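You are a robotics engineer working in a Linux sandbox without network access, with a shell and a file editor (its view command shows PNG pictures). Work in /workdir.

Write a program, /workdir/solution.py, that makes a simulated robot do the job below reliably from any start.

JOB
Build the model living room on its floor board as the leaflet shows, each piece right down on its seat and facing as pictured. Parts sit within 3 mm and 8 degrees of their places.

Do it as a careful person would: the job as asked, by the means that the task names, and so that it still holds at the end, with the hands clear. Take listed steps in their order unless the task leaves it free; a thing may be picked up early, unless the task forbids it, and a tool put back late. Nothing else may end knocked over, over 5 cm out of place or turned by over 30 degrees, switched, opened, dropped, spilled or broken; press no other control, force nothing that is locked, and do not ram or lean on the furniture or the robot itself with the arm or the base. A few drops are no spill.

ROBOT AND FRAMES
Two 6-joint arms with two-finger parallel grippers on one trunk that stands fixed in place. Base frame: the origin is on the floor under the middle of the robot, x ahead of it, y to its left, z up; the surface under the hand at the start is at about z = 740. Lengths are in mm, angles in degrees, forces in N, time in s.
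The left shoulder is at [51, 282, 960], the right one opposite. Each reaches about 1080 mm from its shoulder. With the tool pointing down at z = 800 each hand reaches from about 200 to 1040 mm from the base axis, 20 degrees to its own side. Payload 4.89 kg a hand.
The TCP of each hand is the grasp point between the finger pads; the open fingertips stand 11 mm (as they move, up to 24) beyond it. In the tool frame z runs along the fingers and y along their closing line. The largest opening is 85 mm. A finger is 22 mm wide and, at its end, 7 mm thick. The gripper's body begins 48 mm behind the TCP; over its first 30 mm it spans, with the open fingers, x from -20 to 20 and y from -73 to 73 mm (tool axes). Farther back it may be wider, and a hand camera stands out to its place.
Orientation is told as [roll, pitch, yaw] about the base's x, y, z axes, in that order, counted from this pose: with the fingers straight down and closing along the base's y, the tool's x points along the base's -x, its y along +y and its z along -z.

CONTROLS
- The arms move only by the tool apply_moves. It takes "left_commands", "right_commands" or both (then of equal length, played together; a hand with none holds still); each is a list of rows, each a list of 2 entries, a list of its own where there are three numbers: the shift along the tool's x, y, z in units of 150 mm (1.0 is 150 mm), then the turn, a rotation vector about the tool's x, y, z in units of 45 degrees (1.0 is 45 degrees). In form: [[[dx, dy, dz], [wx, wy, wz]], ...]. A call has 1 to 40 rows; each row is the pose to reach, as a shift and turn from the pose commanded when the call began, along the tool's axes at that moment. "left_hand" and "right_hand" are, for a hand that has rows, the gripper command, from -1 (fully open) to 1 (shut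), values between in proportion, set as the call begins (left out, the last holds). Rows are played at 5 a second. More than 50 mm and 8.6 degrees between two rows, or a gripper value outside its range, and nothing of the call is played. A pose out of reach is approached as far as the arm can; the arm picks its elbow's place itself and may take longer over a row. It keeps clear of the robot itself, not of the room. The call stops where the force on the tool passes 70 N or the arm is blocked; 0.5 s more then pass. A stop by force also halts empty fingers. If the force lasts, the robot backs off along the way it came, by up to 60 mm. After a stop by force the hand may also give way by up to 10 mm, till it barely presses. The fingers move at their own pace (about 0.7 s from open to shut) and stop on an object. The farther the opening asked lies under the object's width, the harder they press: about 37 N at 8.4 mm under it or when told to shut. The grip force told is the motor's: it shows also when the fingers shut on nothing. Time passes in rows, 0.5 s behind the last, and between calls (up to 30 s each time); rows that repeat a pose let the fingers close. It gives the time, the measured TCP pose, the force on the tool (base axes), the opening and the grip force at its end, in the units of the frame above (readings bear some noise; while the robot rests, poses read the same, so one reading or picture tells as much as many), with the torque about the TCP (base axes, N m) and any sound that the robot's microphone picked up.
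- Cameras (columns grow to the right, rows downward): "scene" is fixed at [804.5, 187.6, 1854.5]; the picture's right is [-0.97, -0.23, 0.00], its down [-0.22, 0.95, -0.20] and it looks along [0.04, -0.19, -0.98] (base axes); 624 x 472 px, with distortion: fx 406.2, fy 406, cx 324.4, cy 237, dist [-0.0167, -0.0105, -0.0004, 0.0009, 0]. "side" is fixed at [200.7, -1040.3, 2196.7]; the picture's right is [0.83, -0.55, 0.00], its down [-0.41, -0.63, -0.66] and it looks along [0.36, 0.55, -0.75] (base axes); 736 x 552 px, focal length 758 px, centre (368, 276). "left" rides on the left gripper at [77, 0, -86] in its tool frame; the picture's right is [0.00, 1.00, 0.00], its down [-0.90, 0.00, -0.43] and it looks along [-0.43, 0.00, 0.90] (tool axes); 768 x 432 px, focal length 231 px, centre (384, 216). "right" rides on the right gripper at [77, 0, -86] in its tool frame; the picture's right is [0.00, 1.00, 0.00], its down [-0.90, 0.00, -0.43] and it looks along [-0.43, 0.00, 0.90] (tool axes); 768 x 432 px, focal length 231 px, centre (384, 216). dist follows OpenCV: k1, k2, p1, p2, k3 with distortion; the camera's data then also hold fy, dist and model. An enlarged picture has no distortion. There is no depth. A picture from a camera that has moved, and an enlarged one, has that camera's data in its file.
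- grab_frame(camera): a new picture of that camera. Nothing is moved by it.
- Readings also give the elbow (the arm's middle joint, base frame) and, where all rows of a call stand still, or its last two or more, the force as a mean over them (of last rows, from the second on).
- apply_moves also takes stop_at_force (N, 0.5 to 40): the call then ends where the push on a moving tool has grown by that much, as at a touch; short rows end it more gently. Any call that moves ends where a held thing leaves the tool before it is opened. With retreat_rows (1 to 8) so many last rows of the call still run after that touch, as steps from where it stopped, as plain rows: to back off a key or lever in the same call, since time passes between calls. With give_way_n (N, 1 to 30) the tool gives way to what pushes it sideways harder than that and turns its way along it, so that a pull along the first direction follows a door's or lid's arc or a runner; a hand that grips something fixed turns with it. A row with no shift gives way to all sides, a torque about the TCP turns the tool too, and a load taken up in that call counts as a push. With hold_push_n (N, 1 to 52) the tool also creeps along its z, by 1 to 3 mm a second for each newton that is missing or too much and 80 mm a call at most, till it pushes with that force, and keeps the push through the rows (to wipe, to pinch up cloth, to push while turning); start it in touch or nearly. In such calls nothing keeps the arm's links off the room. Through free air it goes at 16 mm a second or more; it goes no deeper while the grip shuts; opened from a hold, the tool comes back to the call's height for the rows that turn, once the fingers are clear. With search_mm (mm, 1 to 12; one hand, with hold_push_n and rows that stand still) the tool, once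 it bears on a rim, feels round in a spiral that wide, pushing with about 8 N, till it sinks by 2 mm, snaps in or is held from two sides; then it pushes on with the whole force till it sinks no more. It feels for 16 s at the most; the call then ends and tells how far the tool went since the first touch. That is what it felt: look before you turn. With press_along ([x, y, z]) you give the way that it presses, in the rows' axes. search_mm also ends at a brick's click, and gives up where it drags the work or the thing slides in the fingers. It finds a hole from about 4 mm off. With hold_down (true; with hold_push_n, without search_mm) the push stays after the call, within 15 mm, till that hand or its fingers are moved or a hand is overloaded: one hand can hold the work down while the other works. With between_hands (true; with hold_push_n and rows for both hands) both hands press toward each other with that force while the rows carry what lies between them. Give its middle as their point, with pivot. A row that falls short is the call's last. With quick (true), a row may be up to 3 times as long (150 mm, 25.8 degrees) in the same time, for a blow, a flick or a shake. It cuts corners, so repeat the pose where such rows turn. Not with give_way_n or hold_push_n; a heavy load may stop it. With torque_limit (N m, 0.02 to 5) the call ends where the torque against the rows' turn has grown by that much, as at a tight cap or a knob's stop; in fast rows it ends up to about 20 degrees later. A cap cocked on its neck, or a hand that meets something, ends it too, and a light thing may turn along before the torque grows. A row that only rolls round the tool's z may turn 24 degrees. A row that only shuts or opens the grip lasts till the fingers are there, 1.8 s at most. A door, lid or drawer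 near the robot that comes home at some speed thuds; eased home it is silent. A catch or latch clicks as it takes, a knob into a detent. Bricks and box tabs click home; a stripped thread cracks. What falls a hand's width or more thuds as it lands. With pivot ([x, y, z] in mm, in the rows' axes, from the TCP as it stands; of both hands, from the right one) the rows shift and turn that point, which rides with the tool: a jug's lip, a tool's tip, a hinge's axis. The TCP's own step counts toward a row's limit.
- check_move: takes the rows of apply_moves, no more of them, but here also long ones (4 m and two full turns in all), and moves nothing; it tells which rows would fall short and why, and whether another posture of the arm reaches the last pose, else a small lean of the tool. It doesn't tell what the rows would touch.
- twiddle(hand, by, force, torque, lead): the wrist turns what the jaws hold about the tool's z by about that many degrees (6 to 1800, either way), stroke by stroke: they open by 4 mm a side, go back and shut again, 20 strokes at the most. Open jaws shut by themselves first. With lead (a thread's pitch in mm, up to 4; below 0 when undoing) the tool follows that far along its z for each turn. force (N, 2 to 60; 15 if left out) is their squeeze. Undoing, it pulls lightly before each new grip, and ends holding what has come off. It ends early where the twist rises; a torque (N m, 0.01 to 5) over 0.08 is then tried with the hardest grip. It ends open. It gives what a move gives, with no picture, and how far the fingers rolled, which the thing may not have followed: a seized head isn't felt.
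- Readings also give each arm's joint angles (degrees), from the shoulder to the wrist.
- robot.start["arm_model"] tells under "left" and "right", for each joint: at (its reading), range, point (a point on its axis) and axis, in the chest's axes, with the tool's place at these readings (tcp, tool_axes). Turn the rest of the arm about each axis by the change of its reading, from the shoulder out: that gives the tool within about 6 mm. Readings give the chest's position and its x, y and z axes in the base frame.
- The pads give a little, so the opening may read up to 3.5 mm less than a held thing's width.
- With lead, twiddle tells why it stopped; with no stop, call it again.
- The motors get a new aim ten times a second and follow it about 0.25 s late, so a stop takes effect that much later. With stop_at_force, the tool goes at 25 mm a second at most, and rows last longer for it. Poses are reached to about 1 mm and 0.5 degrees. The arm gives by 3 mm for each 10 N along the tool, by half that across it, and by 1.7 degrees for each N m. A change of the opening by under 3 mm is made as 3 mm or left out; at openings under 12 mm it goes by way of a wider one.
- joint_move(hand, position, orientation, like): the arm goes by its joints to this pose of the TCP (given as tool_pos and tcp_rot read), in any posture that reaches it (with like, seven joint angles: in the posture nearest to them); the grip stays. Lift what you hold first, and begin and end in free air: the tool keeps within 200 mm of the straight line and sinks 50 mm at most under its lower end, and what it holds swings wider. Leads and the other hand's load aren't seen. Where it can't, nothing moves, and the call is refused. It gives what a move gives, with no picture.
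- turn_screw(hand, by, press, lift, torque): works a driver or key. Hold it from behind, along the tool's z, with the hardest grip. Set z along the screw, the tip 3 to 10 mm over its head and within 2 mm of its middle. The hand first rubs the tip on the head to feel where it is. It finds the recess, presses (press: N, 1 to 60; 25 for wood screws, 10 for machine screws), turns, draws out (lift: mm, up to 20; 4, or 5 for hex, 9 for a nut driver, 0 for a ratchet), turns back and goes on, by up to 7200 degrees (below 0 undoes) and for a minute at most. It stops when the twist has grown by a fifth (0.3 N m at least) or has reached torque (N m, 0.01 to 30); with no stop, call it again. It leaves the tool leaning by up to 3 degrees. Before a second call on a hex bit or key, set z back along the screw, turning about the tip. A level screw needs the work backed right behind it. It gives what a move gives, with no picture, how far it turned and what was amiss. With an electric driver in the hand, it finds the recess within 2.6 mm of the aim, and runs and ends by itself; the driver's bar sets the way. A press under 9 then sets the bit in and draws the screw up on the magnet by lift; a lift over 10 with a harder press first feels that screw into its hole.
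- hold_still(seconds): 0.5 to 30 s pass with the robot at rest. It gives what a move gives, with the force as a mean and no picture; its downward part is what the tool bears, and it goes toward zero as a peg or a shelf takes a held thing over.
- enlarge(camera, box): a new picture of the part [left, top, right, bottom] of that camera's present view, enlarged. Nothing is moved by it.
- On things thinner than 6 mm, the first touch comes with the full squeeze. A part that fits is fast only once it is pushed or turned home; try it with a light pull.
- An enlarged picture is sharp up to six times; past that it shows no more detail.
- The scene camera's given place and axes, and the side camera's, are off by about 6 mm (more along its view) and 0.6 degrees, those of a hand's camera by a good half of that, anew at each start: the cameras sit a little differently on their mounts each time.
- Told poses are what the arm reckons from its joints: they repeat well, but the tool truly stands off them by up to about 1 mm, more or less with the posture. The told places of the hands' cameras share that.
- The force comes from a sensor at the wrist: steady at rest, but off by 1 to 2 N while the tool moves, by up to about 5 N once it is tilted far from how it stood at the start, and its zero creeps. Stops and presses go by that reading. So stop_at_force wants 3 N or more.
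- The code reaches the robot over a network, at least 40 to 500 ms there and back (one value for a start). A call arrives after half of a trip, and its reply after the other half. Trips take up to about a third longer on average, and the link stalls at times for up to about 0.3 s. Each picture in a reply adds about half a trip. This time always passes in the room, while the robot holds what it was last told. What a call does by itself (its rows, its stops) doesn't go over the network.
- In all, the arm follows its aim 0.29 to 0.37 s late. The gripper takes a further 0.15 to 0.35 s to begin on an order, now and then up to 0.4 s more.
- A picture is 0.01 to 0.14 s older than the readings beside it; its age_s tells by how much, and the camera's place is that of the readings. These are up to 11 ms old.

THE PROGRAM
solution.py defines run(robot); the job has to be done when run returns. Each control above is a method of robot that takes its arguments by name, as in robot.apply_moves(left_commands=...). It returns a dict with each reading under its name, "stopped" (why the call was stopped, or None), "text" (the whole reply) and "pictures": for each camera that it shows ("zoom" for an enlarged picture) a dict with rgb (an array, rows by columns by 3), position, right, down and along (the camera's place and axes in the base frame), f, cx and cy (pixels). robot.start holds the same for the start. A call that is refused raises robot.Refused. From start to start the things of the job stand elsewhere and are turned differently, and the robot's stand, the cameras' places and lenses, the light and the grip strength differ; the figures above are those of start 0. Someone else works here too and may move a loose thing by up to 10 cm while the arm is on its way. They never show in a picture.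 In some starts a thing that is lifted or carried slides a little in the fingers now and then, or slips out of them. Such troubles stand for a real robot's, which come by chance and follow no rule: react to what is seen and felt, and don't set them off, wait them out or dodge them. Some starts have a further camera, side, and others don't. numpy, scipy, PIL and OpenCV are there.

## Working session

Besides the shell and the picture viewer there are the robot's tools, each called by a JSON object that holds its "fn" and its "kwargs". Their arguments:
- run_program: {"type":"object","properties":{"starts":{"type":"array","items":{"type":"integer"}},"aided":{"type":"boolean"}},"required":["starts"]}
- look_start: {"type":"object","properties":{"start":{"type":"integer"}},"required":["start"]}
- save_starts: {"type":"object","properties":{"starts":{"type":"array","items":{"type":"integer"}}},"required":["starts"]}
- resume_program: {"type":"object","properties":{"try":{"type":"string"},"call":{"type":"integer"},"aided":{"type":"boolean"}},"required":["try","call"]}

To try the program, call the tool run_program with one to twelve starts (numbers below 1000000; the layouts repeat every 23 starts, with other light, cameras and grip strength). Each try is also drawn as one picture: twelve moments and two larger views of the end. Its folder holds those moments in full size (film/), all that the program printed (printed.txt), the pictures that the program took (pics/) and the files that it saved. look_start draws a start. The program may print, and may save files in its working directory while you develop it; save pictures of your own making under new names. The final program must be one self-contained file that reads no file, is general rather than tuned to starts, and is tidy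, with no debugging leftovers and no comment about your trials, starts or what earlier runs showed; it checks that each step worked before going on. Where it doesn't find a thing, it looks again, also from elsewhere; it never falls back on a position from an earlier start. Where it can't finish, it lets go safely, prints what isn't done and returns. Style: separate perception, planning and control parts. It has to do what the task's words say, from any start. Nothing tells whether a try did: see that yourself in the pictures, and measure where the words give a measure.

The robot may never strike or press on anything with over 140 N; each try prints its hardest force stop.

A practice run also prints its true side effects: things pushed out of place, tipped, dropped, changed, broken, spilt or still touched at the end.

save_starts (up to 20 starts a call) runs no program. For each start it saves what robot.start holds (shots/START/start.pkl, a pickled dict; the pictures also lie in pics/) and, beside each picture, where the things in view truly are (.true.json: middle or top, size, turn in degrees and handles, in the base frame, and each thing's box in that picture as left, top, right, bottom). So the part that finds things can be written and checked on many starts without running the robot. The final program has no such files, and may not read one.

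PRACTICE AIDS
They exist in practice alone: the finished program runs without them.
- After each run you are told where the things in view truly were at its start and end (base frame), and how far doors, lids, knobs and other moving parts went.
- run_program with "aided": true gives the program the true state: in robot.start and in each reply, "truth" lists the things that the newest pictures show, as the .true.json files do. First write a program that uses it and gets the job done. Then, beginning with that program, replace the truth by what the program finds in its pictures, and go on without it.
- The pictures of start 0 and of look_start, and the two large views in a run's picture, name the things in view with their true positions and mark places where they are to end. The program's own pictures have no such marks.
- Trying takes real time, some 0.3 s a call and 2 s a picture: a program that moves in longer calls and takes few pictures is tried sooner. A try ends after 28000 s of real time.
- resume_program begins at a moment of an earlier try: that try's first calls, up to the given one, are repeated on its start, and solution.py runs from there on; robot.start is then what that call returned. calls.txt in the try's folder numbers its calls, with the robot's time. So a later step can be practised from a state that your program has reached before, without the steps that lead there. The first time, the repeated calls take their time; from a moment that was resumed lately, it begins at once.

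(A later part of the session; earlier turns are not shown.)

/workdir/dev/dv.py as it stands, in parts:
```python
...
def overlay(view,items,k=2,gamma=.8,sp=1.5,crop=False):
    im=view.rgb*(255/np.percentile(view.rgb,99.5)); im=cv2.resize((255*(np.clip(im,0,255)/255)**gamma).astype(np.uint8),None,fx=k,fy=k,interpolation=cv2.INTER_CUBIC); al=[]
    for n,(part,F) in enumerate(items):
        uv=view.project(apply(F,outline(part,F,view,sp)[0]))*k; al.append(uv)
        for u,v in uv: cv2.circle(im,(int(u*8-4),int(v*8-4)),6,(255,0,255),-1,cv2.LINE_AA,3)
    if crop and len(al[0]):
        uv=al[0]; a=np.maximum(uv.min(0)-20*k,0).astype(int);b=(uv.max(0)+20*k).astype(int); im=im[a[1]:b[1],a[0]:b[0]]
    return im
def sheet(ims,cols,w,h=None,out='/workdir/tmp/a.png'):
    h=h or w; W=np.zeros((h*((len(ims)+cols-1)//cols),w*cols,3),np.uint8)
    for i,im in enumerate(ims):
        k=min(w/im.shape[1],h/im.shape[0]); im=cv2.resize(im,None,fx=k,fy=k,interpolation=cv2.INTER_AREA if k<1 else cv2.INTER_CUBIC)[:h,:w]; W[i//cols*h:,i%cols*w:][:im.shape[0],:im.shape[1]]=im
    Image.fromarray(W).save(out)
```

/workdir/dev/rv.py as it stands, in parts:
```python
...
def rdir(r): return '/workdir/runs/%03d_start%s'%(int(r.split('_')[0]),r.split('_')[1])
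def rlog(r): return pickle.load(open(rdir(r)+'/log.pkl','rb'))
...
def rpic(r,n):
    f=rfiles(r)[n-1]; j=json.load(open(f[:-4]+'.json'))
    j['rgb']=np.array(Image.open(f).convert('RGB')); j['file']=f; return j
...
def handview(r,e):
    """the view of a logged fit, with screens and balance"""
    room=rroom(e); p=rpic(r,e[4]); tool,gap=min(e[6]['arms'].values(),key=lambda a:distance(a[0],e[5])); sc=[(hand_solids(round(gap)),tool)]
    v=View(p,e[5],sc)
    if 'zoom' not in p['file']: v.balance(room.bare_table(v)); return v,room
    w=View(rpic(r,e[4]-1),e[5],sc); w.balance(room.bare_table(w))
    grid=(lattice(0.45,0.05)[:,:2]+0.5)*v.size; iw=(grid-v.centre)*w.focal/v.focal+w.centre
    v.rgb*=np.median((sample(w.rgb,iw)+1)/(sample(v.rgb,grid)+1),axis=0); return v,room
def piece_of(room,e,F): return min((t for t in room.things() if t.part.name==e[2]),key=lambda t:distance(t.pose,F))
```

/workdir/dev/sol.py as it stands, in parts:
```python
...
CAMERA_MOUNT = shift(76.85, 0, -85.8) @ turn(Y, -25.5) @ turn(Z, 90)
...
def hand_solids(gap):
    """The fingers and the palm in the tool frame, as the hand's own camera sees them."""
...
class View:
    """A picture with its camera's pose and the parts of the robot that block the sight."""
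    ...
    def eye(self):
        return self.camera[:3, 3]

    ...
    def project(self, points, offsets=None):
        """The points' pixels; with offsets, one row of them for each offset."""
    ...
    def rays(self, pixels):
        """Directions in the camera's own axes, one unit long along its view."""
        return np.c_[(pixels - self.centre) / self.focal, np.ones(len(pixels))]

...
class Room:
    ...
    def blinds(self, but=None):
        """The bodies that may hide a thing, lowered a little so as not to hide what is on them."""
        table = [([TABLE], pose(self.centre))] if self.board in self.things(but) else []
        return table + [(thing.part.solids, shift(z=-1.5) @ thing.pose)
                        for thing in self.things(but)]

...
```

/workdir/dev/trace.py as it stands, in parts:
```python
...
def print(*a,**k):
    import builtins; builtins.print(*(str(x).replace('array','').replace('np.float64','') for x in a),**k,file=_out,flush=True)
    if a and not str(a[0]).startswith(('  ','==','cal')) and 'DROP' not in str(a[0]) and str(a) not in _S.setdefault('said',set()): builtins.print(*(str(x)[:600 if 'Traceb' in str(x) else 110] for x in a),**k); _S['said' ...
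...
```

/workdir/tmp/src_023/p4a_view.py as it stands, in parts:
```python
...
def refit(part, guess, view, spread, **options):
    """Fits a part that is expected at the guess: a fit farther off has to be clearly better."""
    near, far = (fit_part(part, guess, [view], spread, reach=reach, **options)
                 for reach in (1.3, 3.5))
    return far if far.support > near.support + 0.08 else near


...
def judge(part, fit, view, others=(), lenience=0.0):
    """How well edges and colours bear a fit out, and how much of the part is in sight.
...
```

```bash
cd /workdir && sed -n 1,60p runs/032_start2304/trace.txt | cut -c1-150
```

```text
== fireplace wall #0 call 495 t 914 real 39
   near p28 fireplace wall q0.95 sh1.00 [1.0 1.2 0.1]
   plan [1118.4 -383.4] VIA [ 774.7 -526.2] r w20 o56/31 tilt0 tip[48.0  0.0 93.3] skew39 lean0 sl7/183 c3.9
   near p30 fireplace wall q0.96 sh0.99 [ 0.3 -0.0 -0.1]
   held p31 s0.97 len295 [-0.2 -0.2 -0.1  0.5  0.4  0.2] gap [(20.0, 44)]
   held p32 s0.97 len295 [ 0.3  0.0 -0.1  0.3 -0.7 -0.1] gap [(20.0, 43)]
   held p33 s0.97 len295 [ 0.4  0.2 -0.0  0.0 -0.6 -0.1] gap [(20.0, 43)]
   board s0.00 len0 [0.0 0.0 0.0]
   lower 0.1 off [-0.4  0.1  0.1 -0.1  0.5 -0.1] F [ 0.2 -0.1  1.1]
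   near p35 fireplace wall q0.93 sh1.00 [ 1.5 -0.2 -0.3]
   plan [ 776.2 -526.4]  r w20 o38/31 tilt40 tip[-8.0  0.0 99.3] skew0 lean3 sl145/14 c3.9
   near p37 fireplace wall q0.89 sh1.00 [-0.2  0.1  0.3]
   held p38 s0.89 len242 [-0.5 -0.3  0.8  0.5 -0.3  0.4] gap [(20.0, 43)]
   held p39 s0.82 len238 [-0.9  0.1  0.4 -0.1 -1.3  0.1] gap [(20.0, 44)]
   held p40 s0.83 len232 [13.5  0.1 17.4  0.6  4.6  0.3] gap [(20.0, 44)]
   board s0.94 len1042 [-0.2 -0.4  1.0]
   held p41 s0.79 len280 [ 0.3 -0.2 -0.5 -0.2 -0.4  0.1] gap [(20.0, 44)]
   held p42 s0.85 len255 [-6.4  0.1 -3.7  0.0  1.7 -0.2] gap [(20.0, 44)]
   board s0.87 len1198 [ 0.0 -0.2  0.9]
   held p43 s0.81 len275 [-0.1 -0.0 -0.4  0.1 -0.5  0.1] gap [(20.0, 44)]
   held p44 s0.79 len278 [ 0.2  0.0  0.3 -0.1  0.2 -0.1] gap [(20.0, 44)]
   board s0.93 len1205 [ 0.0 -0.1  0.8]
   lower 5.1 off [-0.1  0.3  5.1  0.5  0.1  0.4] F [-0.5 -1.1  0.8]
   FEEL 1.8 off [ 1.6 -2.8  1.8  0.7  0.3  0.4] F [-1.5  2.1  5.3]
   held p45 s0.80 len280 [ 0.4  0.1 -0.8  1.0  2.2  0.4] gap [(20.0, 43)]
   held p46 s0.74 len282 [ 0.7 -0.0 -0.3 -0.1  1.7 -0.0] gap [(20.0, 43)]
   board s0.96 len1152 [-0.2 -0.1  1.1]
   held p47 s0.84 len285 [0.6 0.1 0.3 0.2 1.4 0.1] gap [(20.0, 44)]
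   held p48 s0.76 len285 [ 0.4 -0.1  0.2 -0.2 -0.5  0.1] gap [(20.0, 44)]
   board s0.92 len1118 [-0.3 -0.3  0.9]
   lower 5.9 off [-0.2 -0.1  5.9  0.4 -0.1 -0.1] F [-0.1 -0.4  0.9]
   FEEL 4.9 off [-0.5 -0.1  4.9 -0.1 -0.3  1.5] F [-0.1 -1.1  6.7]
   held p49 s0.87 len288 [ 0.5 -0.1  0.0 -0.9  1.3 -0.4] gap [(20.0, 44)]
   held p50 s0.83 len288 [ 0.1 -0.0  0.5 -0.2  0.0 -0.2] gap [(20.0, 44)]
   board s0.90 len1060 [-0.3 -0.2  0.8]
   lower 5.3 off [-0.2 -0.3  5.3  0.2 -0.1  0.2] F [-0.3 -0.8  1.0]
   FEEL 3.0 off [1.1 0.1 3.0 0.5 0.6 2.4] F [-3.1  4.0  7.9]
fireplace wall: it won't go down on its seat
   lower 2.0 off [ 0.1  0.1  2.0  0.1 -0.2 -0.2] F [-1.8  0.2  0.2]
   near p60 fireplace wall q0.43 sh1.00 [10.3 -3.3 -0.3]
== fireplace wall #0 call 567 t 1090 real 400
   near p62 fireplace wall q0.81 sh1.00 [19.4 -6.4 -0.2]
   plan [ 735.2 -409.4]  r w20 o38/31 tilt20 tip[52.0  0.0 90.3] skew0 lean3 sl95/9 c5.3
   near p64 fireplace wall q0.73 sh1.00 [ 0.9  0.1 -0.1]
   held p65 s0.98 len332 [ 0.1  0.0  0.1  1.1 -0.6  0.7] gap [(20.0, 44)]
   held p66 s0.99 len330 [ 0.2 -0.2 -0.2 -0.1 -0.2 -0.2] gap [(20.0, 44)]
   held p67 s0.98 len332 [ 0.3  0.0 -0.2 -0.0 -0.3 -0.0] gap [(20.0, 44)]
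   board s0.97 len492 [-0.5 -0.5  0.4]
   lower 6.4 off [ 0.8  0.5  6.4  0.7 -0.1 -0.1] F [ 0.3 -0.9  0.7]
   FEEL 0.6 off [ 0.5 -0.9  0.6  0.0  0.5 -0.5] F [-4.7  3.5  8.7]
   board s0.91 len592 [-0.8 -0.4  0.4]
   SEATED True p69 s0.95 len602 [-0.5 -0.1  0.4 -0.6  0.2 -0.0]
== window wall #0 call 586 t 1142 real 502
   near p71 window wall q0.74 sh1.00 [-0.1 -0.4  0.0]
   plan [774.8 283.6]  l w20 o38/31 tilt50 tip[-84.0   0.0  90.3] skew0 lean3 sl184/7 c7.2
   near p73 window wall q0.86 sh1.00 [-0.5  0.3 -0.1]
   held p74 s0.97 len628 [-0.3  0.1  0.5  0.2 -0.1  0.1] gap [(20.0, 44)]
   held p75 s0.96 len625 [-0.3  0.0  0.2  0.0  0.1  0.0] gap [(20.0, 44)]
   held p76 s0.94 len625 [-0.4  0.2  0.4 -0.1  0.0 -0.1] gap [(20.0, 44)]
   board s0.89 len940 [-0.9 -0.2  0.3]
```

```bash
cd /workdir && cat dev/rv.py | cut -c1-220; grep -n "^def find_held" -A48 src/p4*.py | cut -d- -f3- | cut -c1-110
```

```text
from dv import *
import glob,json
def rdir(r): return '/workdir/runs/%03d_start%s'%(int(r.split('_')[0]),r.split('_')[1])
def rlog(r): return pickle.load(open(rdir(r)+'/log.pkl','rb'))
@functools.cache
def rfiles(r):
    base=next((e[1] for e in rlog(r)[:3] if e[0]=='base'),0); num=lambda g:int(g.split('/')[-1].split('_')[0])
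    return sorted((g for g in glob.glob(f'{rdir(r)}/pics/*.png') if num(g)>base),key=num)
def rpic(r,n):
    f=rfiles(r)[n-1]; j=json.load(open(f[:-4]+'.json'))
    j['rgb']=np.array(Image.open(f).convert('RGB')); j['file']=f; return j
def rview(r,n,log=None):
    log=log or rlog(r); es=[e for e in log if e[0]=='fit' and e[4]==n]; p=rpic(r,n)
    return View(p,es[-1][5] if es else told_pose(p)),es
ALL=dict(PARTS,**{'floor board':BOARD,'leaflet':LEAFLET})
def rroom(e):
    room=Room(); L=list(e[6]['things'])
    for t in [room.board,room.leaflet]+room.pieces:
        for i,(n,F) in enumerate(L):
            if n==t.part.name: t.pose=L.pop(i)[1]; break
    if room.board.pose is not None: room.centre=room.board.pose[:3,3].copy()
    return room
if __name__=='__main__':
    ims=[]; crop='-c' in sys.argv; raw='-r' in sys.argv; logs={}
    for a in sys.argv[1:]:
        if a[0]=='-': continue
        if ':' in a: r,a=a.split(':')
        if r not in logs: logs[r]=rlog(r)
        v,es=rview(r,int(a),logs[r]); es=[e for e in es if e[1]!='board'] or es
        ims.append(overlay(v,[] if raw else [(ALL[e[2]],e[3]) for e in es[-1:]],crop=crop and not raw and bool(es),sp=2.5))
    n=len(ims); cols=1 if n==1 else 2 if n<5 else 3; w={1:1000,2:640,3:480}[cols]
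    sheet(ims,cols,w,w*9//16)
def overview(r,n=1,L=None):
    L=L or rlog(r); whole=rpic(r,n); tiles=[]
    for k in range(n+1,n+14):
        p=rpic(r,k)
        if 'zoom' not in p['file'] or np.linalg.norm(np.subtract(p['position'],whole['position']))>1: break
        tiles.append(p)
    es=[e for e in L if e[0]=='fit' and e[1] in('search','near') and e[2]!='floor board' and np.linalg.norm(e[5][:3,3]-whole['position'])<80 and e[4]>=n]
    v=View(mosaic(whole,tiles,2.5),told_pose(whole)); room=rroom(es[0]); v.balance((Room() if n==1 else room).bare_table(v)); v.camera=es[0][5]
    return v,room
def handview(r,e):
    """the view of a logged fit, with screens and balance"""
    room=rroom(e); p=rpic(r,e[4]); tool,gap=min(e[6]['arms'].values(),key=lambda a:distance(a[0],e[5])); sc=[(hand_solids(round(gap)),tool)]
    v=View(p,e[5],sc)
    if 'zoom' not in p['file']: v.balance(room.bare_table(v)); return v,room
    w=View(rpic(r,e[4]-1),e[5],sc); w.balance(room.bare_table(w))
    grid=(lattice(0.45,0.05)[:,:2]+0.5)*v.size; iw=(grid-v.centre)*w.focal/v.focal+w.centre
    v.rgb*=np.median((sample(w.rgb,iw)+1)/(sample(v.rgb,grid)+1),axis=0); return v,room
def piece_of(room,e,F): return min((t for t in room.things() if t.part.name==e[2]),key=lambda t:distance(t.pose,F))
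src/p4a_view.py:531:def find_held(part, guess, pinch, view, others=()):
    """The fit of a part that is held at the pinch frame and may have slid between the pads."""
    def fit_from(start):
        return refit(part, start, view, (1.2, 0.5, 1.2, 1.2, 2, 1.5), axes=pinch[:3, :3],
                     others=others, pivot=pinch[:3, 3])

    fit = fit_from(guess)
    if fit.support < 0.8:
        step = np.clip(150 / part.radius, 1, 4)
        frames = [turn(pinch[:3, 1], k * step, pinch[:3, 3]) @ guess for k in range(-12, 13)]
        offsets = lattice(18, 2, (pinch[:3, 0], pinch[:3, 2]))
        slid = fit_from(best_nearby(part, frames, offsets, view, 1.5, screened=True)[0])
        fit = max(fit, fit_from(fit.pose), key=lambda other: other.support)
        qualities = [judge(part, other, view, others, 0.3).quality for other in (fit, slid)]
        if (slid.support > fit.support + 0.08 and qualities[1] > qualities[0]
                and slid.seen > 0.5 * fit.seen):
            fit = slid
    return fit
```

```bash
cd /workdir && python3 dev/rv.py 32_2304:38 39 40 42 44 50
```

```text
(no output)
```

View /workdir/tmp/a.png

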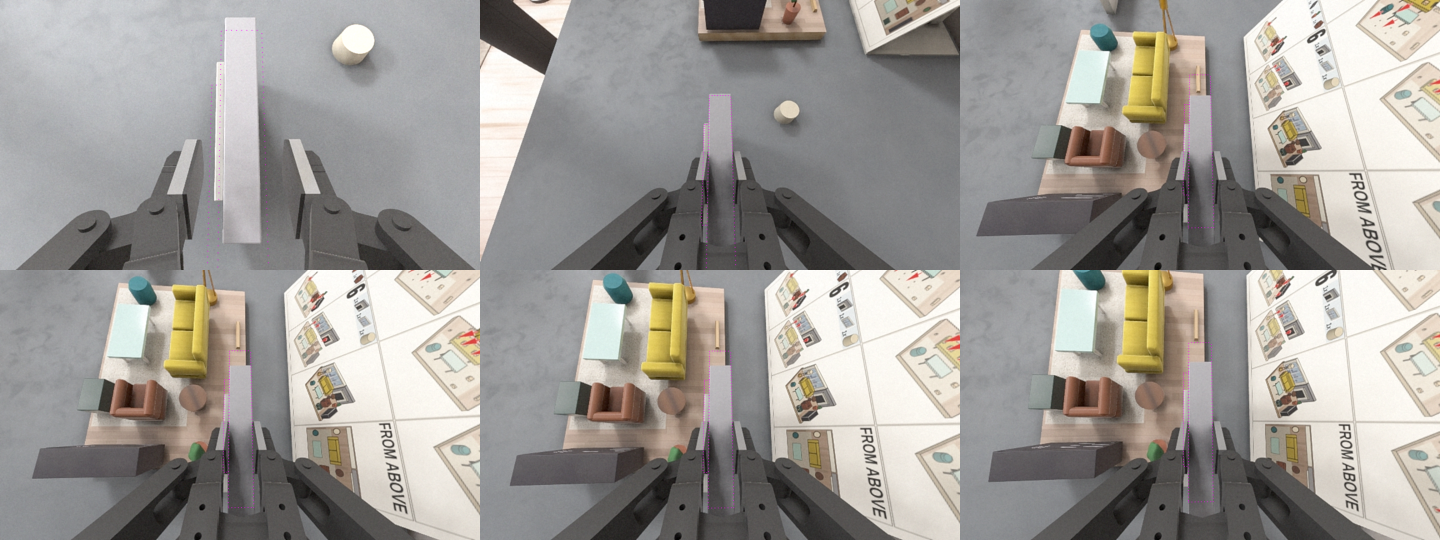

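```bash
cd /workdir && ls runs/032_start2304/pics/*.png | head -8 | xargs -n1 basename | tr '\n' ' '; sed -n 1,330p src/p4a_view.py
```

```text
514_zoom.png 515_scene.png 516_side.png 517_left.png 518_right.png 519_left.png 521_right.png 524_scene.png 

# ======================================================================================
# Perception: pictures
# ======================================================================================

# Rows: brightness (played down, as it follows the shading), red-green and yellow-blue.
OPPONENT = np.array([[0.17, 0.17, 0.17], [1.0, -1.0, 0.0], [0.5, 0.5, -1.0]], np.float32)


def told_pose(picture):
    """The camera's pose as given with a picture."""
    axes = np.stack([picture["right"], picture["down"], picture["along"]], axis=1)
    left, _, right = np.linalg.svd(axes)
    return pose(picture["position"], left @ right)


def sample(image, pixels):
    """The image's values at pixel positions, interpolated."""
    count = pixels.size // 2
    at = np.zeros((count // 256 + 1, 256, 2), np.float32)
    at.reshape(-1, 2)[:count] = pixels.reshape(-1, 2) - 0.5
    values = cv2.remap(image, at, None, cv2.INTER_LINEAR, borderMode=cv2.BORDER_REPLICATE)
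    return values.reshape(at.size // 2, -1)[:count].reshape(pixels.shape[:-1] + image.shape[2:])


def lens_matrix(picture):
    return np.array([[picture["f"], 0, picture["cx"] - 0.5],
                     [0, picture.get("fy", picture["f"]), picture["cy"] - 0.5], [0, 0, 1]])


def mosaic(whole, tiles, scale):
    """One large picture without distortion from a whole view and enlarged parts of it."""
    out = {key: scale * whole[key] for key in ("f", "cx", "cy")}
    size = tuple(int(scale * n) for n in whole["rgb"].shape[1::-1])
    maps = cv2.initUndistortRectifyMap(lens_matrix(whole), np.array(whole.get("dist", [0.0] * 5)),
                                       None, lens_matrix(out), size, cv2.CV_32FC1)
    ground = cv2.remap(np.float32(whole["rgb"]), *maps, cv2.INTER_CUBIC).clip(0)
    total, weights = 1e-3 * ground, np.full(ground.shape[:2], 1e-3, np.float32)
    for tile in tiles:
        warp = (lens_matrix(out) @ np.linalg.inv(lens_matrix(tile)))[:2]
        fades = [np.clip(np.minimum(np.arange(n), np.arange(n)[::-1]) / 20, 0, 1)
                 for n in tile["rgb"].shape[:2]]
        weight = cv2.warpAffine(np.float32(np.outer(*fades)), warp, size)
        rgb = cv2.warpAffine(np.float32(tile["rgb"]), warp, size)
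        gain = np.median((ground[weight > 0.9] + 1) / (rgb[weight > 0.9] + 1), axis=0)
        total += rgb * gain * weight[..., None]
        weights += weight
    return dict(out, rgb=total / weights[..., None])


def hidden_by(bodies, eye, points):
    """Which points lie behind any of the (solids, pose) bodies."""
    hidden = np.zeros(len(points), bool)
    rays = unit(points - eye)
    for solids, frame in bodies:
        back = inverse(frame)
        middles = apply(frame, [solid.middle for solid in solids]) - eye
        nearest = np.sum(middles ** 2, axis=1) - (rays @ middles.T).max(axis=0, initial=0) ** 2
        for solid, miss in zip(solids, nearest):
            if miss < (solid.radius + 2) ** 2:
                hidden |= solid.hides(apply(back, eye), apply(back, points), grown=0.8)
    return hidden


class View:
    """A picture with its camera's pose and the parts of the robot that block the sight."""

    def __init__(self, picture, camera, screens=()):
        self.rgb = np.asarray(picture["rgb"], np.float32)
        self.focal, self.centre = picture["f"], np.array([picture["cx"], picture["cy"]])
        self.size = np.array(self.rgb.shape[1::-1])
        self.camera, self.screens = camera, list(screens)
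        self._smooth, self._slopes, self._likeness = {}, {}, {}

    @property
    def eye(self):
        return self.camera[:3, 3]

    def moved_to(self, camera):
        """The same picture, as if taken from another pose and with nothing in the way."""
        return View(dict(rgb=self.rgb, f=self.focal, cx=self.centre[0], cy=self.centre[1]), camera)

    def balance(self, table_points):
        """Scales the colours so that the table, seen at most of these points, is grey 100."""
        if len(table_points) < 60:
            return
        pixels = self.project(table_points)
        colours = np.log(sample(cv2.blur(self.rgb, (5, 5)), pixels) + 1)
        light = colours.mean(axis=1)
        tints = colours - light[:, None]
        plain = np.abs(tints).max(axis=1) <= max(0.13, np.percentile(np.abs(tints).max(axis=1), 30))
        cast = np.median(tints[plain], axis=0)
        bare = 1 / (1 + (np.linalg.norm(tints - cast, axis=1) / 0.03) ** 4)
        low, high = pixels.min(axis=0), pixels.max(axis=0) + 1

        def terms(at):
            u, v = np.moveaxis(np.clip(2 * (at - low) / (high - low) - 1, -1, 1), -1, 0)
            return np.stack([u ** 0, u, v, u * u, u * v, v * v], axis=-1)

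        rows, level = terms(pixels), np.median(light[plain])
        shape = np.zeros(6)
        for scale in (0.4, 0.2, 0.1, 0.1):
            weighted = rows.T * bare / (1 + ((light - level - rows @ shape) / scale) ** 2) ** 2
            shape = np.linalg.solve(weighted @ rows + np.eye(6), weighted @ (light - level))
        grid = np.dstack(np.meshgrid(*[(np.arange(32) + 0.5) * n / 32 for n in self.size]))
        gain = 100 * np.exp(-(level + np.clip(terms(grid) @ shape, -0.5, 0.4))[..., None] - cast)
        self.rgb = self.rgb * cv2.resize(gain.astype(np.float32), tuple(self.size))
        self._smooth, self._slopes, self._likeness = {}, {}, {}

    def project(self, points, offsets=None):
        """The points' pixels; with offsets, one row of them for each offset."""
        local = np.moveaxis((points - self.eye) @ self.camera[:3, :3], -1, 0)
        if offsets is not None:
            shifts = np.float32(offsets @ self.camera[:3, :3]).T
            local = np.float32(local[:, None]) + shifts[..., None]
        scale = float(self.focal) / np.maximum(local[2], 1.0)
        return np.stack([local[k] * scale + float(self.centre[k]) for k in (0, 1)], axis=-1)

    def pixel_size(self, points):
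        return np.maximum((points - self.eye) @ self.camera[:3, 2], 1.0) / self.focal

    def rays(self, pixels):
        """Directions in the camera's own axes, one unit long along its view."""
        return np.c_[(pixels - self.centre) / self.focal, np.ones(len(pixels))]

    def contains(self, points, border=3):
        pixels = self.project(points)
        return ((pixels > border) & (pixels < self.size - border)).all(axis=-1)

    def sees(self, points, others=()):
        """Which points are in the picture and not behind the robot or the other bodies."""
        return self.contains(points) & ~hidden_by([*self.screens, *others], self.eye, points)

    def smooth(self, blur):
        if blur not in self._smooth:
            self._smooth[blur] = cv2.GaussianBlur(self.rgb @ OPPONENT.T, (0, 0), blur)
        return self._smooth[blur]

    def slopes(self, blur):
        """Edge directions as doubled angles, with a length near 1 at any distinct edge."""
        if blur not in self._slopes:
            uu = vv = uv = 0
            for mixture in OPPONENT:
                image = cv2.GaussianBlur(np.log(self.rgb + 25) @ mixture, (0, 0), blur)
                du, dv = (cv2.Sobel(image, cv2.CV_32F, *order, scale=blur / 8)
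                          for order in ((1, 0), (0, 1)))
                uu, vv, uv = uu + du * du, vv + dv * dv, uv + du * dv
            width = 2 * int(np.ceil(2 * blur)) + 1
            peak = cv2.dilate(uu + vv, np.ones((width, width), np.uint8))
            scale = np.sqrt((uu + vv + 1e-4) * (peak + 1e-4))
            self._slopes[blur] = np.dstack([uu - vv, 2 * uv]) / scale[..., None]
        return self._slopes[blur]

    def likeness(self, paint):
        """How much each pixel looks like a paint, from 0 to 1."""
        if paint not in self._likeness:
            bright, red, yellow = cv2.split(self.smooth(1.0))
            bright = bright / OPPONENT[0].sum() + 8
            self._likeness[paint] = PAINTS[paint].likeness(bright, red / bright, yellow / bright)
        return self._likeness[paint]


# ======================================================================================
# Perception: fitting a part's model to pictures
# ======================================================================================

Fit = namedtuple("Fit", "pose support seen")


def outline(part, frame, view, spacing, others=()):
    """Points on the part's visible contours and creases and their directions, in its frame."""
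    points, directions = part.outline(apply(inverse(frame), view.eye), spacing)
    seen = view.sees(apply(frame, points), others)
    return points[seen], directions[seen]


def picture_normals(view, points, directions):
    pixels = view.project(points)
    run = unit(view.project(points + 0.5 * directions) - pixels)
    return pixels, np.stack([-run[..., 1], run[..., 0]], axis=-1)


def nearest_edges(view, pixels, normals, reach, stretch):
    """How many pixels along each normal the likeliest edge lies, and how distinct it is.

    An edge has to run on evenly for a stretch to each side, which tells it from speckles.
    """
    stride = max(0.5, reach / 12)
    steps = np.arange(-np.ceil(reach / stride) - 2, np.ceil(reach / stride) + 3) * stride
    lines = pixels[:, None] + steps[:, None] * normals[:, None]
    sideways = (normals[:, ::-1] * [1, -1])[:, None]
    profiles = sample(view.smooth(0.8 if stride < 1 else 1.5),
                      lines + np.linspace(-stretch, stretch, 5)[:, None, None, None] * sideways)
    changes = (profiles[:, :, 2:] - profiles[:, :, :-2]) / (2 * stride)
    change = changes.mean(axis=0)
    slope = np.linalg.norm(change, axis=2)
    weakest = np.vecdot(changes, change).min(axis=0)
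    even = np.clip(3 * weakest / (slope ** 2 + 1e-6), 0.02, 1)[:, 1:-1]
    before, middle, after = slope[:, :-2], slope[:, 1:-1], slope[:, 2:]
    steps = steps[2:-2]
    peaks = middle * ((middle >= before) & (middle > after))
    best = (np.arange(len(pixels)), (peaks * even * np.exp(-1.5 * (steps / reach) ** 2)).argmax(1))
    bend = np.maximum(2 * middle[best] - before[best] - after[best], 1e-6)
    offsets = steps[best[1]] + stride * np.clip((after[best] - before[best]) / (2 * bend), -1, 1)
    return offsets, even[best] * peaks[best] ** 2 / (peaks[best] ** 2 + 1.2 ** 2)


def edge_equations(view, points, directions, pivot, reach):
    """Per point: how a small motion about the pivot moves it across its edge, the way (mm) to
    the edge in the picture, that edge's distinctness, and the size of a pixel there."""
    pixels, normals = picture_normals(view, points, directions)
    size = view.pixel_size(points)
    offsets, distinct = nearest_edges(view, pixels, normals, max(2.5, reach / np.median(size)),
                                      np.clip(1.5 / np.median(size), 3, 6))
    depthwise = -np.vecdot(normals, view.rays(pixels)[:, :2])
    across = np.c_[normals, depthwise] @ view.camera[:3, :3].T
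    rows = np.c_[across, np.radians(np.cross(points - pivot, across))]
    return rows, offsets * size, distinct, size


def fit_part(part, start, views, spread, axes=np.eye(3), reach=3.0, others=(), pivot=None):
    """Moves the model till its edges lie on the pictures' edges.

    spread tells how far the pose may be off along and about the given axes. In the result,
    support is the share of the outline that lies on edges and seen is the outline's length.
    """
    basis = np.kron(np.eye(2), axes) * spread
    hinge = part.middle if pivot is None else apply(inverse(start), pivot)
    pivot, state, frame = apply(start, hinge), np.zeros(6), start
    spacing = np.clip(part.radius / 30, 0.8, 2.5)
    for stage in (reach, reach / 2, min(reach / 3, 0.8)):
        outlines = [(view, *outline(part, frame, view, spacing, others)) for view in views]
        outlines = [entry for entry in outlines if len(entry[1]) >= 10]
        if not outlines:
            return Fit(frame, 0.0, 0.0)
        for _ in range(3):
            equations = [edge_equations(view, apply(frame, points), directions @ frame[:3, :3].T,
                                        apply(frame, hinge), stage)
                         for view, points, directions in outlines]
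            rows, offsets, distinct, size = (np.concatenate(e) for e in zip(*equations))
            rows, noise = rows @ basis, 0.1 + 0.4 * size
            step = np.zeros(6)
            for scale in (stage, stage / 2, stage / 4):
                misfit = (offsets - rows @ step) / np.maximum(noise, scale)
                weight = distinct / (1 + misfit ** 2) ** 2 * spacing / (12 * noise ** 2)
                step = np.linalg.solve((rows.T * weight) @ rows + np.eye(6),
                                       (rows.T * weight) @ offsets - state)
            state += step
            frame = motion(basis @ state, pivot) @ start
    on_edge = (np.abs(offsets - rows @ step) < 0.3 + 0.7 * size) & (distinct > 0.25)
    return Fit(frame, on_edge.mean(), spacing * len(on_edge))


def refit(part, guess, view, spread, **options):
    """Fits a part that is expected at the guess: a fit farther off has to be clearly better."""
    near, far = (fit_part(part, guess, [view], spread, reach=reach, **options)
                 for reach in (1.3, 3.5))
    return far if far.support > near.support + 0.08 else near


# ======================================================================================
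# Perception: looking for a part
# ======================================================================================

Sighting = namedtuple("Sighting", "pose quality share")
POSSIBLE, LIKELY, SURE = 0.25, 0.55, 0.64


def thinned(count, *arrays):
    keep = np.linspace(0, len(arrays[0]) - 1, min(count, len(arrays[0]))).astype(int)
    return [array[keep] for array in arrays]


def facing_skin(part, eye):
    """Points on the part's surface that face the eye, and their paints."""
    facing = np.vecdot(unit(eye - part.skin), part.skin_normals) > 0.2
    facing[facing] = part.shows(eye, part.skin[facing])
    return part.skin[facing], part.skin_paints[facing]


@functools.cache
def aspect(part, direction):
    """A few outline and surface points of the part as it shows from a rough direction."""
    eye = part.middle + 700 * unit(direction)
    return (*thinned(80, *part.outline(eye, part.radius / 16)),
            *thinned(36, *facing_skin(part, eye)))


def colour_match(view, pixels, paints):
    return sum(sample(view.likeness(paint), pixels[..., paints == paint, :]).sum(axis=-1)
               for paint in set(paints)) / max(len(paints), 1)


def resemblance(part, frame, offsets, view, play, screened=False):
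    """For each offset of the pose, how well edges (within some play) and colours match."""
    eye = apply(inverse(frame), view.eye)
    points, directions, skin, paints = aspect(part, tuple(np.round(7 * unit(eye - part.middle))))
    points, skin = apply(frame, points), apply(frame, skin)
    u, v = picture_normals(view, points, directions @ frame[:3, :3].T)[1].T
    wanted = np.c_[u * u - v * v, 2 * u * v]
    if screened:
        wanted *= view.sees(points)[:, None]
    blur = 2.0 ** np.clip(np.round(np.log2(play / view.pixel_size(frame[:3, 3]))), 0, 3)
    slopes = sample(view.slopes(blur), view.project(points, offsets))
    edges = np.einsum("npk,pk->np", slopes, np.float32(wanted)).clip(0).mean(axis=1)
    return edges * (0.15 + colour_match(view, view.project(skin, offsets), paints))


def lattice(radius, step, axes=(X, Y)):
    steps = np.arange(-(radius // step), radius // step + 1) * step
    return np.array(list(itertools.product(steps, repeat=len(axes)))) @ np.array(axes)


def best_nearby(part, frames, offsets, view, play, screened=False):
    """The best of the poses, each tried at all offsets, with its score."""
    scores = np.array([resemblance(part, frame, offsets, view, play, screened) for frame in frames])
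    frame, offset = np.unravel_index(scores.argmax(), scores.shape)
    return pose(offsets[offset]) @ frames[frame], scores.max()


def judge(part, fit, view, others=(), lenience=0.0):
    """How well edges and colours bear a fit out, and how much of the part is in sight.

    lenience, from 0 to 1, is how far wrong colours are put down to shade or glare.
    """
    skin, paints = facing_skin(part, apply(inverse(fit.pose), view.eye))
    skin = apply(fit.pose, skin)
    seen = view.sees(skin, others)
    colour = colour_match(view, view.project(skin[seen]), paints[seen])
```

```bash
cd /workdir && sed -n 330,336p src/p4a_view.py; ls runs/032_start2304/pics/*.png | wc -l; python3 - <<'EOF'
s=open('dev/rv.py').read()
s=s.replace("""    return sorted((g for g in glob.glob(f'{rdir(r)}/pics/*.png') if num(g)>base),key=num)""","""    F=sorted((g for g in glob.glob(f'{rdir(r)}/pics/*.png') if num(g)>base),key=num)
    end=open(rdir(r)+'/trace.txt').read().split('\\n')[-2].split()
    return F[-int(end[4]):] if base and end[0]=='end' else F""")
open('dev/rv.py','w').write(s)
EOF
cat > tmp/t4.py <<'EOF'
import sys; sys.path.insert(0,'dev')
from rv import *
r='32_2304'; L=rlog(r); ims=[]
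for n in (39,40,42):
    e=[e for e in L if e[0]=='fit' and e[1]=='held' and e[4]==n][0]; v,room=handview(r,e); g,pin=e[6]['guess'],e[6]['pinch']; p=piece_of(room,e,g); o=room.blinds(p)
    ff=lambda s:refit(p.part,s,v,(1.2,.5,1.2,1.2,2,1.5),axes=pin[:3,:3],others=o,pivot=pin[:3,3])
    for s in (g,e[3]):
        f=ff(s); print(n,round(f.support,2),f.seen,round(judge(p.part,f,v,o,.3).quality,2))
        if n==40: ims.append(overlay(v,[(p.part,f.pose)],crop=False,sp=2.5))
sheet(ims,2,768,432)
EOF
python3 tmp/t4.py
```

```text
    colour = colour_match(view, view.project(skin[seen]), paints[seen])
    quality = fit.support * (lenience + (1 - lenience) * colour)
    return Sighting(fit.pose, quality, seen.sum() / max(len(seen), 1))


def settle(part, guess, view, others=(), reach=4.0, lenience=0.0):
    """Fits a part that is at rest; one that is thought to lie level stays so."""
100
39 0.82 237.5 0.55
39 0.82 235.0 0.55
40 0.72 257.5 0.46
40 0.83 232.5 0.58
42 0.76 282.5 0.51
42 0.85 252.5 0.56
```

View /workdir/tmp/a.png

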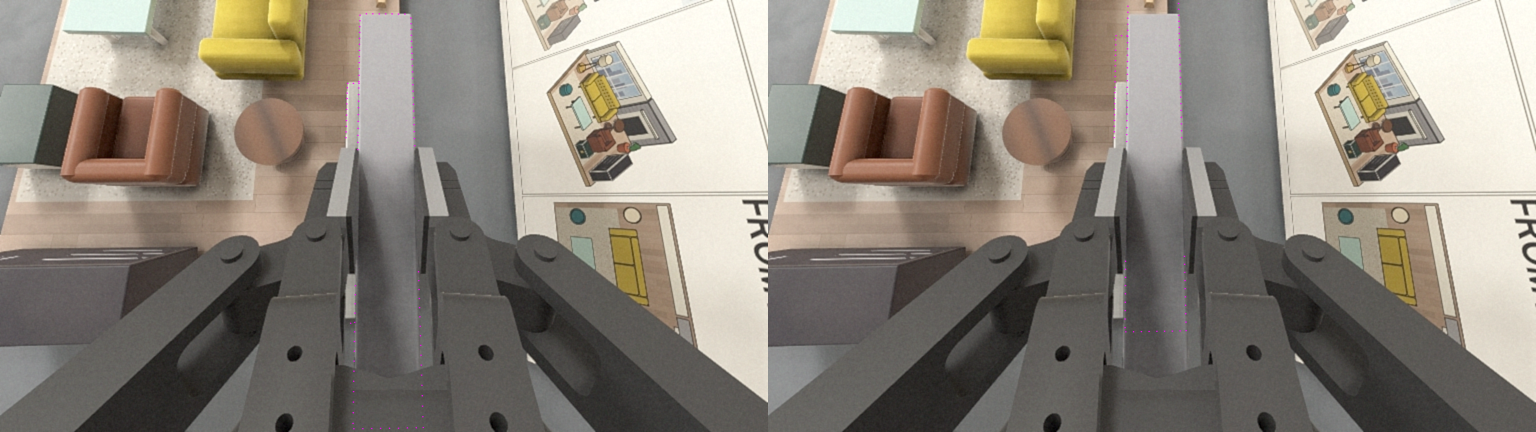

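```bash
cd /workdir && cat > tmp/t5.py <<'EOF'
import sys; sys.path.insert(0,'dev')
from rv import *
p=rpic('32_2304',40); v=View(p,CAMERA_MOUNT)
for px in ((345,365),(385,376),(420,365)):
    d=v.rays(np.array([px],float))[0]@CAMERA_MOUNT[:3,:3].T; print(px,[ (v.eye+d*(x-v.eye[0])/d[0]).round(1) for x in (21,30,37)])
F=sorted(glob.glob('runs/023_start2301/pics/55[1-6]*.png')); print(F)
ims=[cv2.resize(np.array(Image.open(f).convert('RGB')),(768,432)) for f in F]
Image.fromarray(np.vstack([np.hstack(ims[:2]),np.hstack(ims[2:4])])).save('tmp/a.png')
EOF
python3 tmp/t5.py
```

```text
(345, 365) [array([ 21. ,  -5.9, -56.1]), array([ 30. ,  -4.9, -60.9]), array([ 37. ,  -4.2, -64.6])]
(385, 376) [array([ 21. ,   0. , -57.6]), array([ 30. ,   0. , -62.1]), array([ 37. ,   0. , -65.6])]
(420, 365) [array([ 21. ,   5.1, -56.1]), array([ 30. ,   4.3, -60.9]), array([ 37. ,   3.7, -64.6])]
['runs/023_start2301/pics/551_left.png', 'runs/023_start2301/pics/552_zoom.png', 'runs/023_start2301/pics/554_left.png', 'runs/023_start2301/pics/555_zoom.png']
```

View /workdir/tmp/a.png

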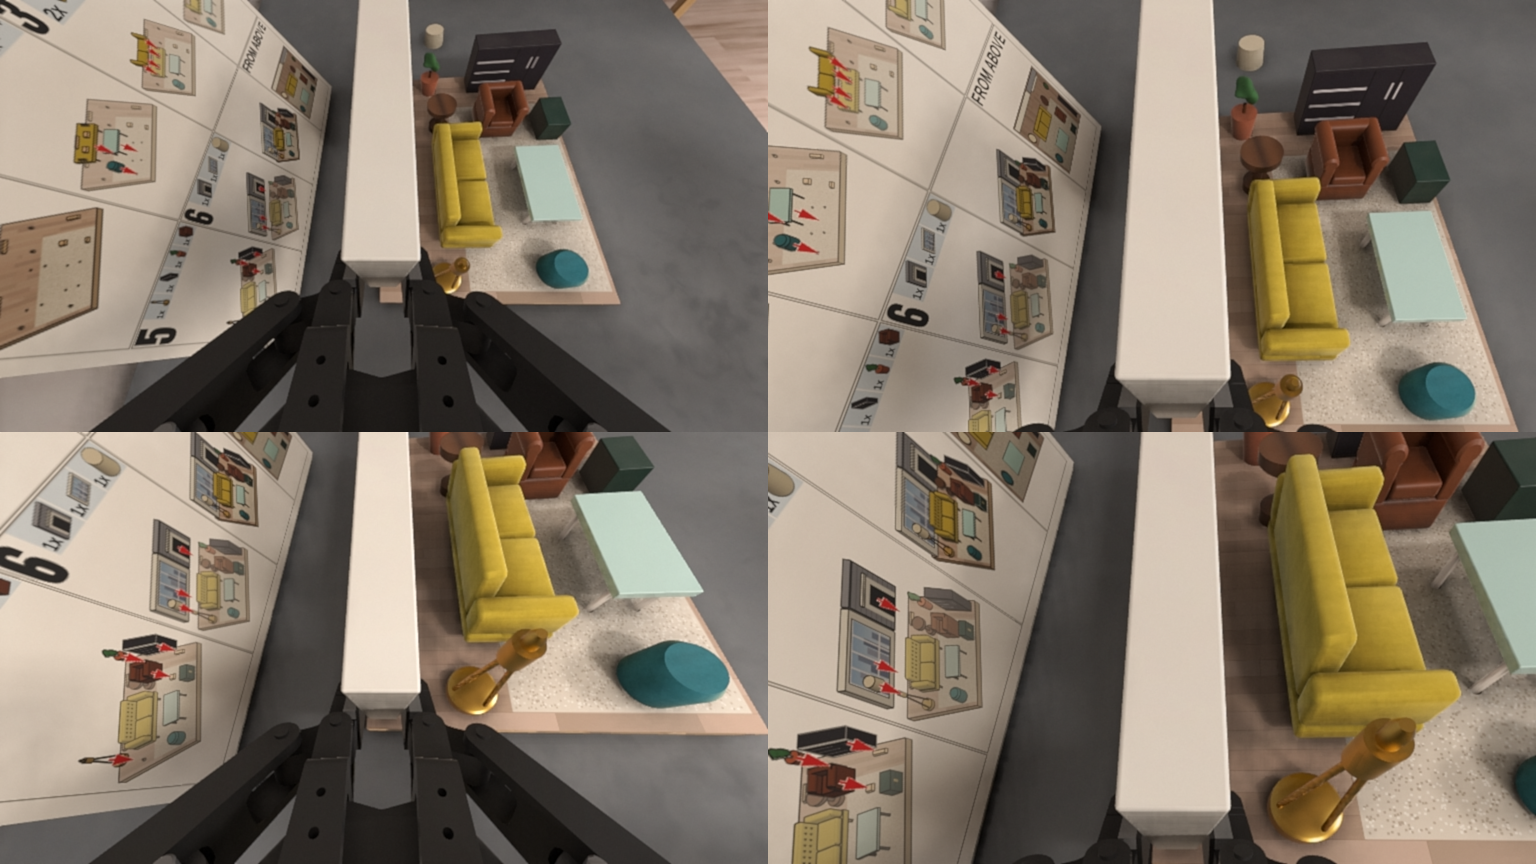

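```bash
cd /workdir && cat > tmp/t5.py <<'EOF'
import sys; sys.path.insert(0,'dev')
from rv import *
ims=[]
for n,g in ((34,85),(36,38),(38,20),(74,20)):
    p=rpic('32_2304',n); v=View(p,CAMERA_MOUNT); im=np.uint8(255*(p['rgb']/255)**.6)
    im=cv2.resize(im,None,fx=3,fy=3)
    for s in hand_solids(g): cv2.polylines(im,[cv2.convexHull(np.int32(3*v.project(s.corners)))],True,(255,0,255),1)
    ims.append(im[3*290:,3*284:3*484])
Image.fromarray(np.vstack([np.hstack(ims[:2]),np.hstack(ims[2:4])])).save('tmp/a.png')
EOF
python3 tmp/t5.py
```

```text
(no output)
```

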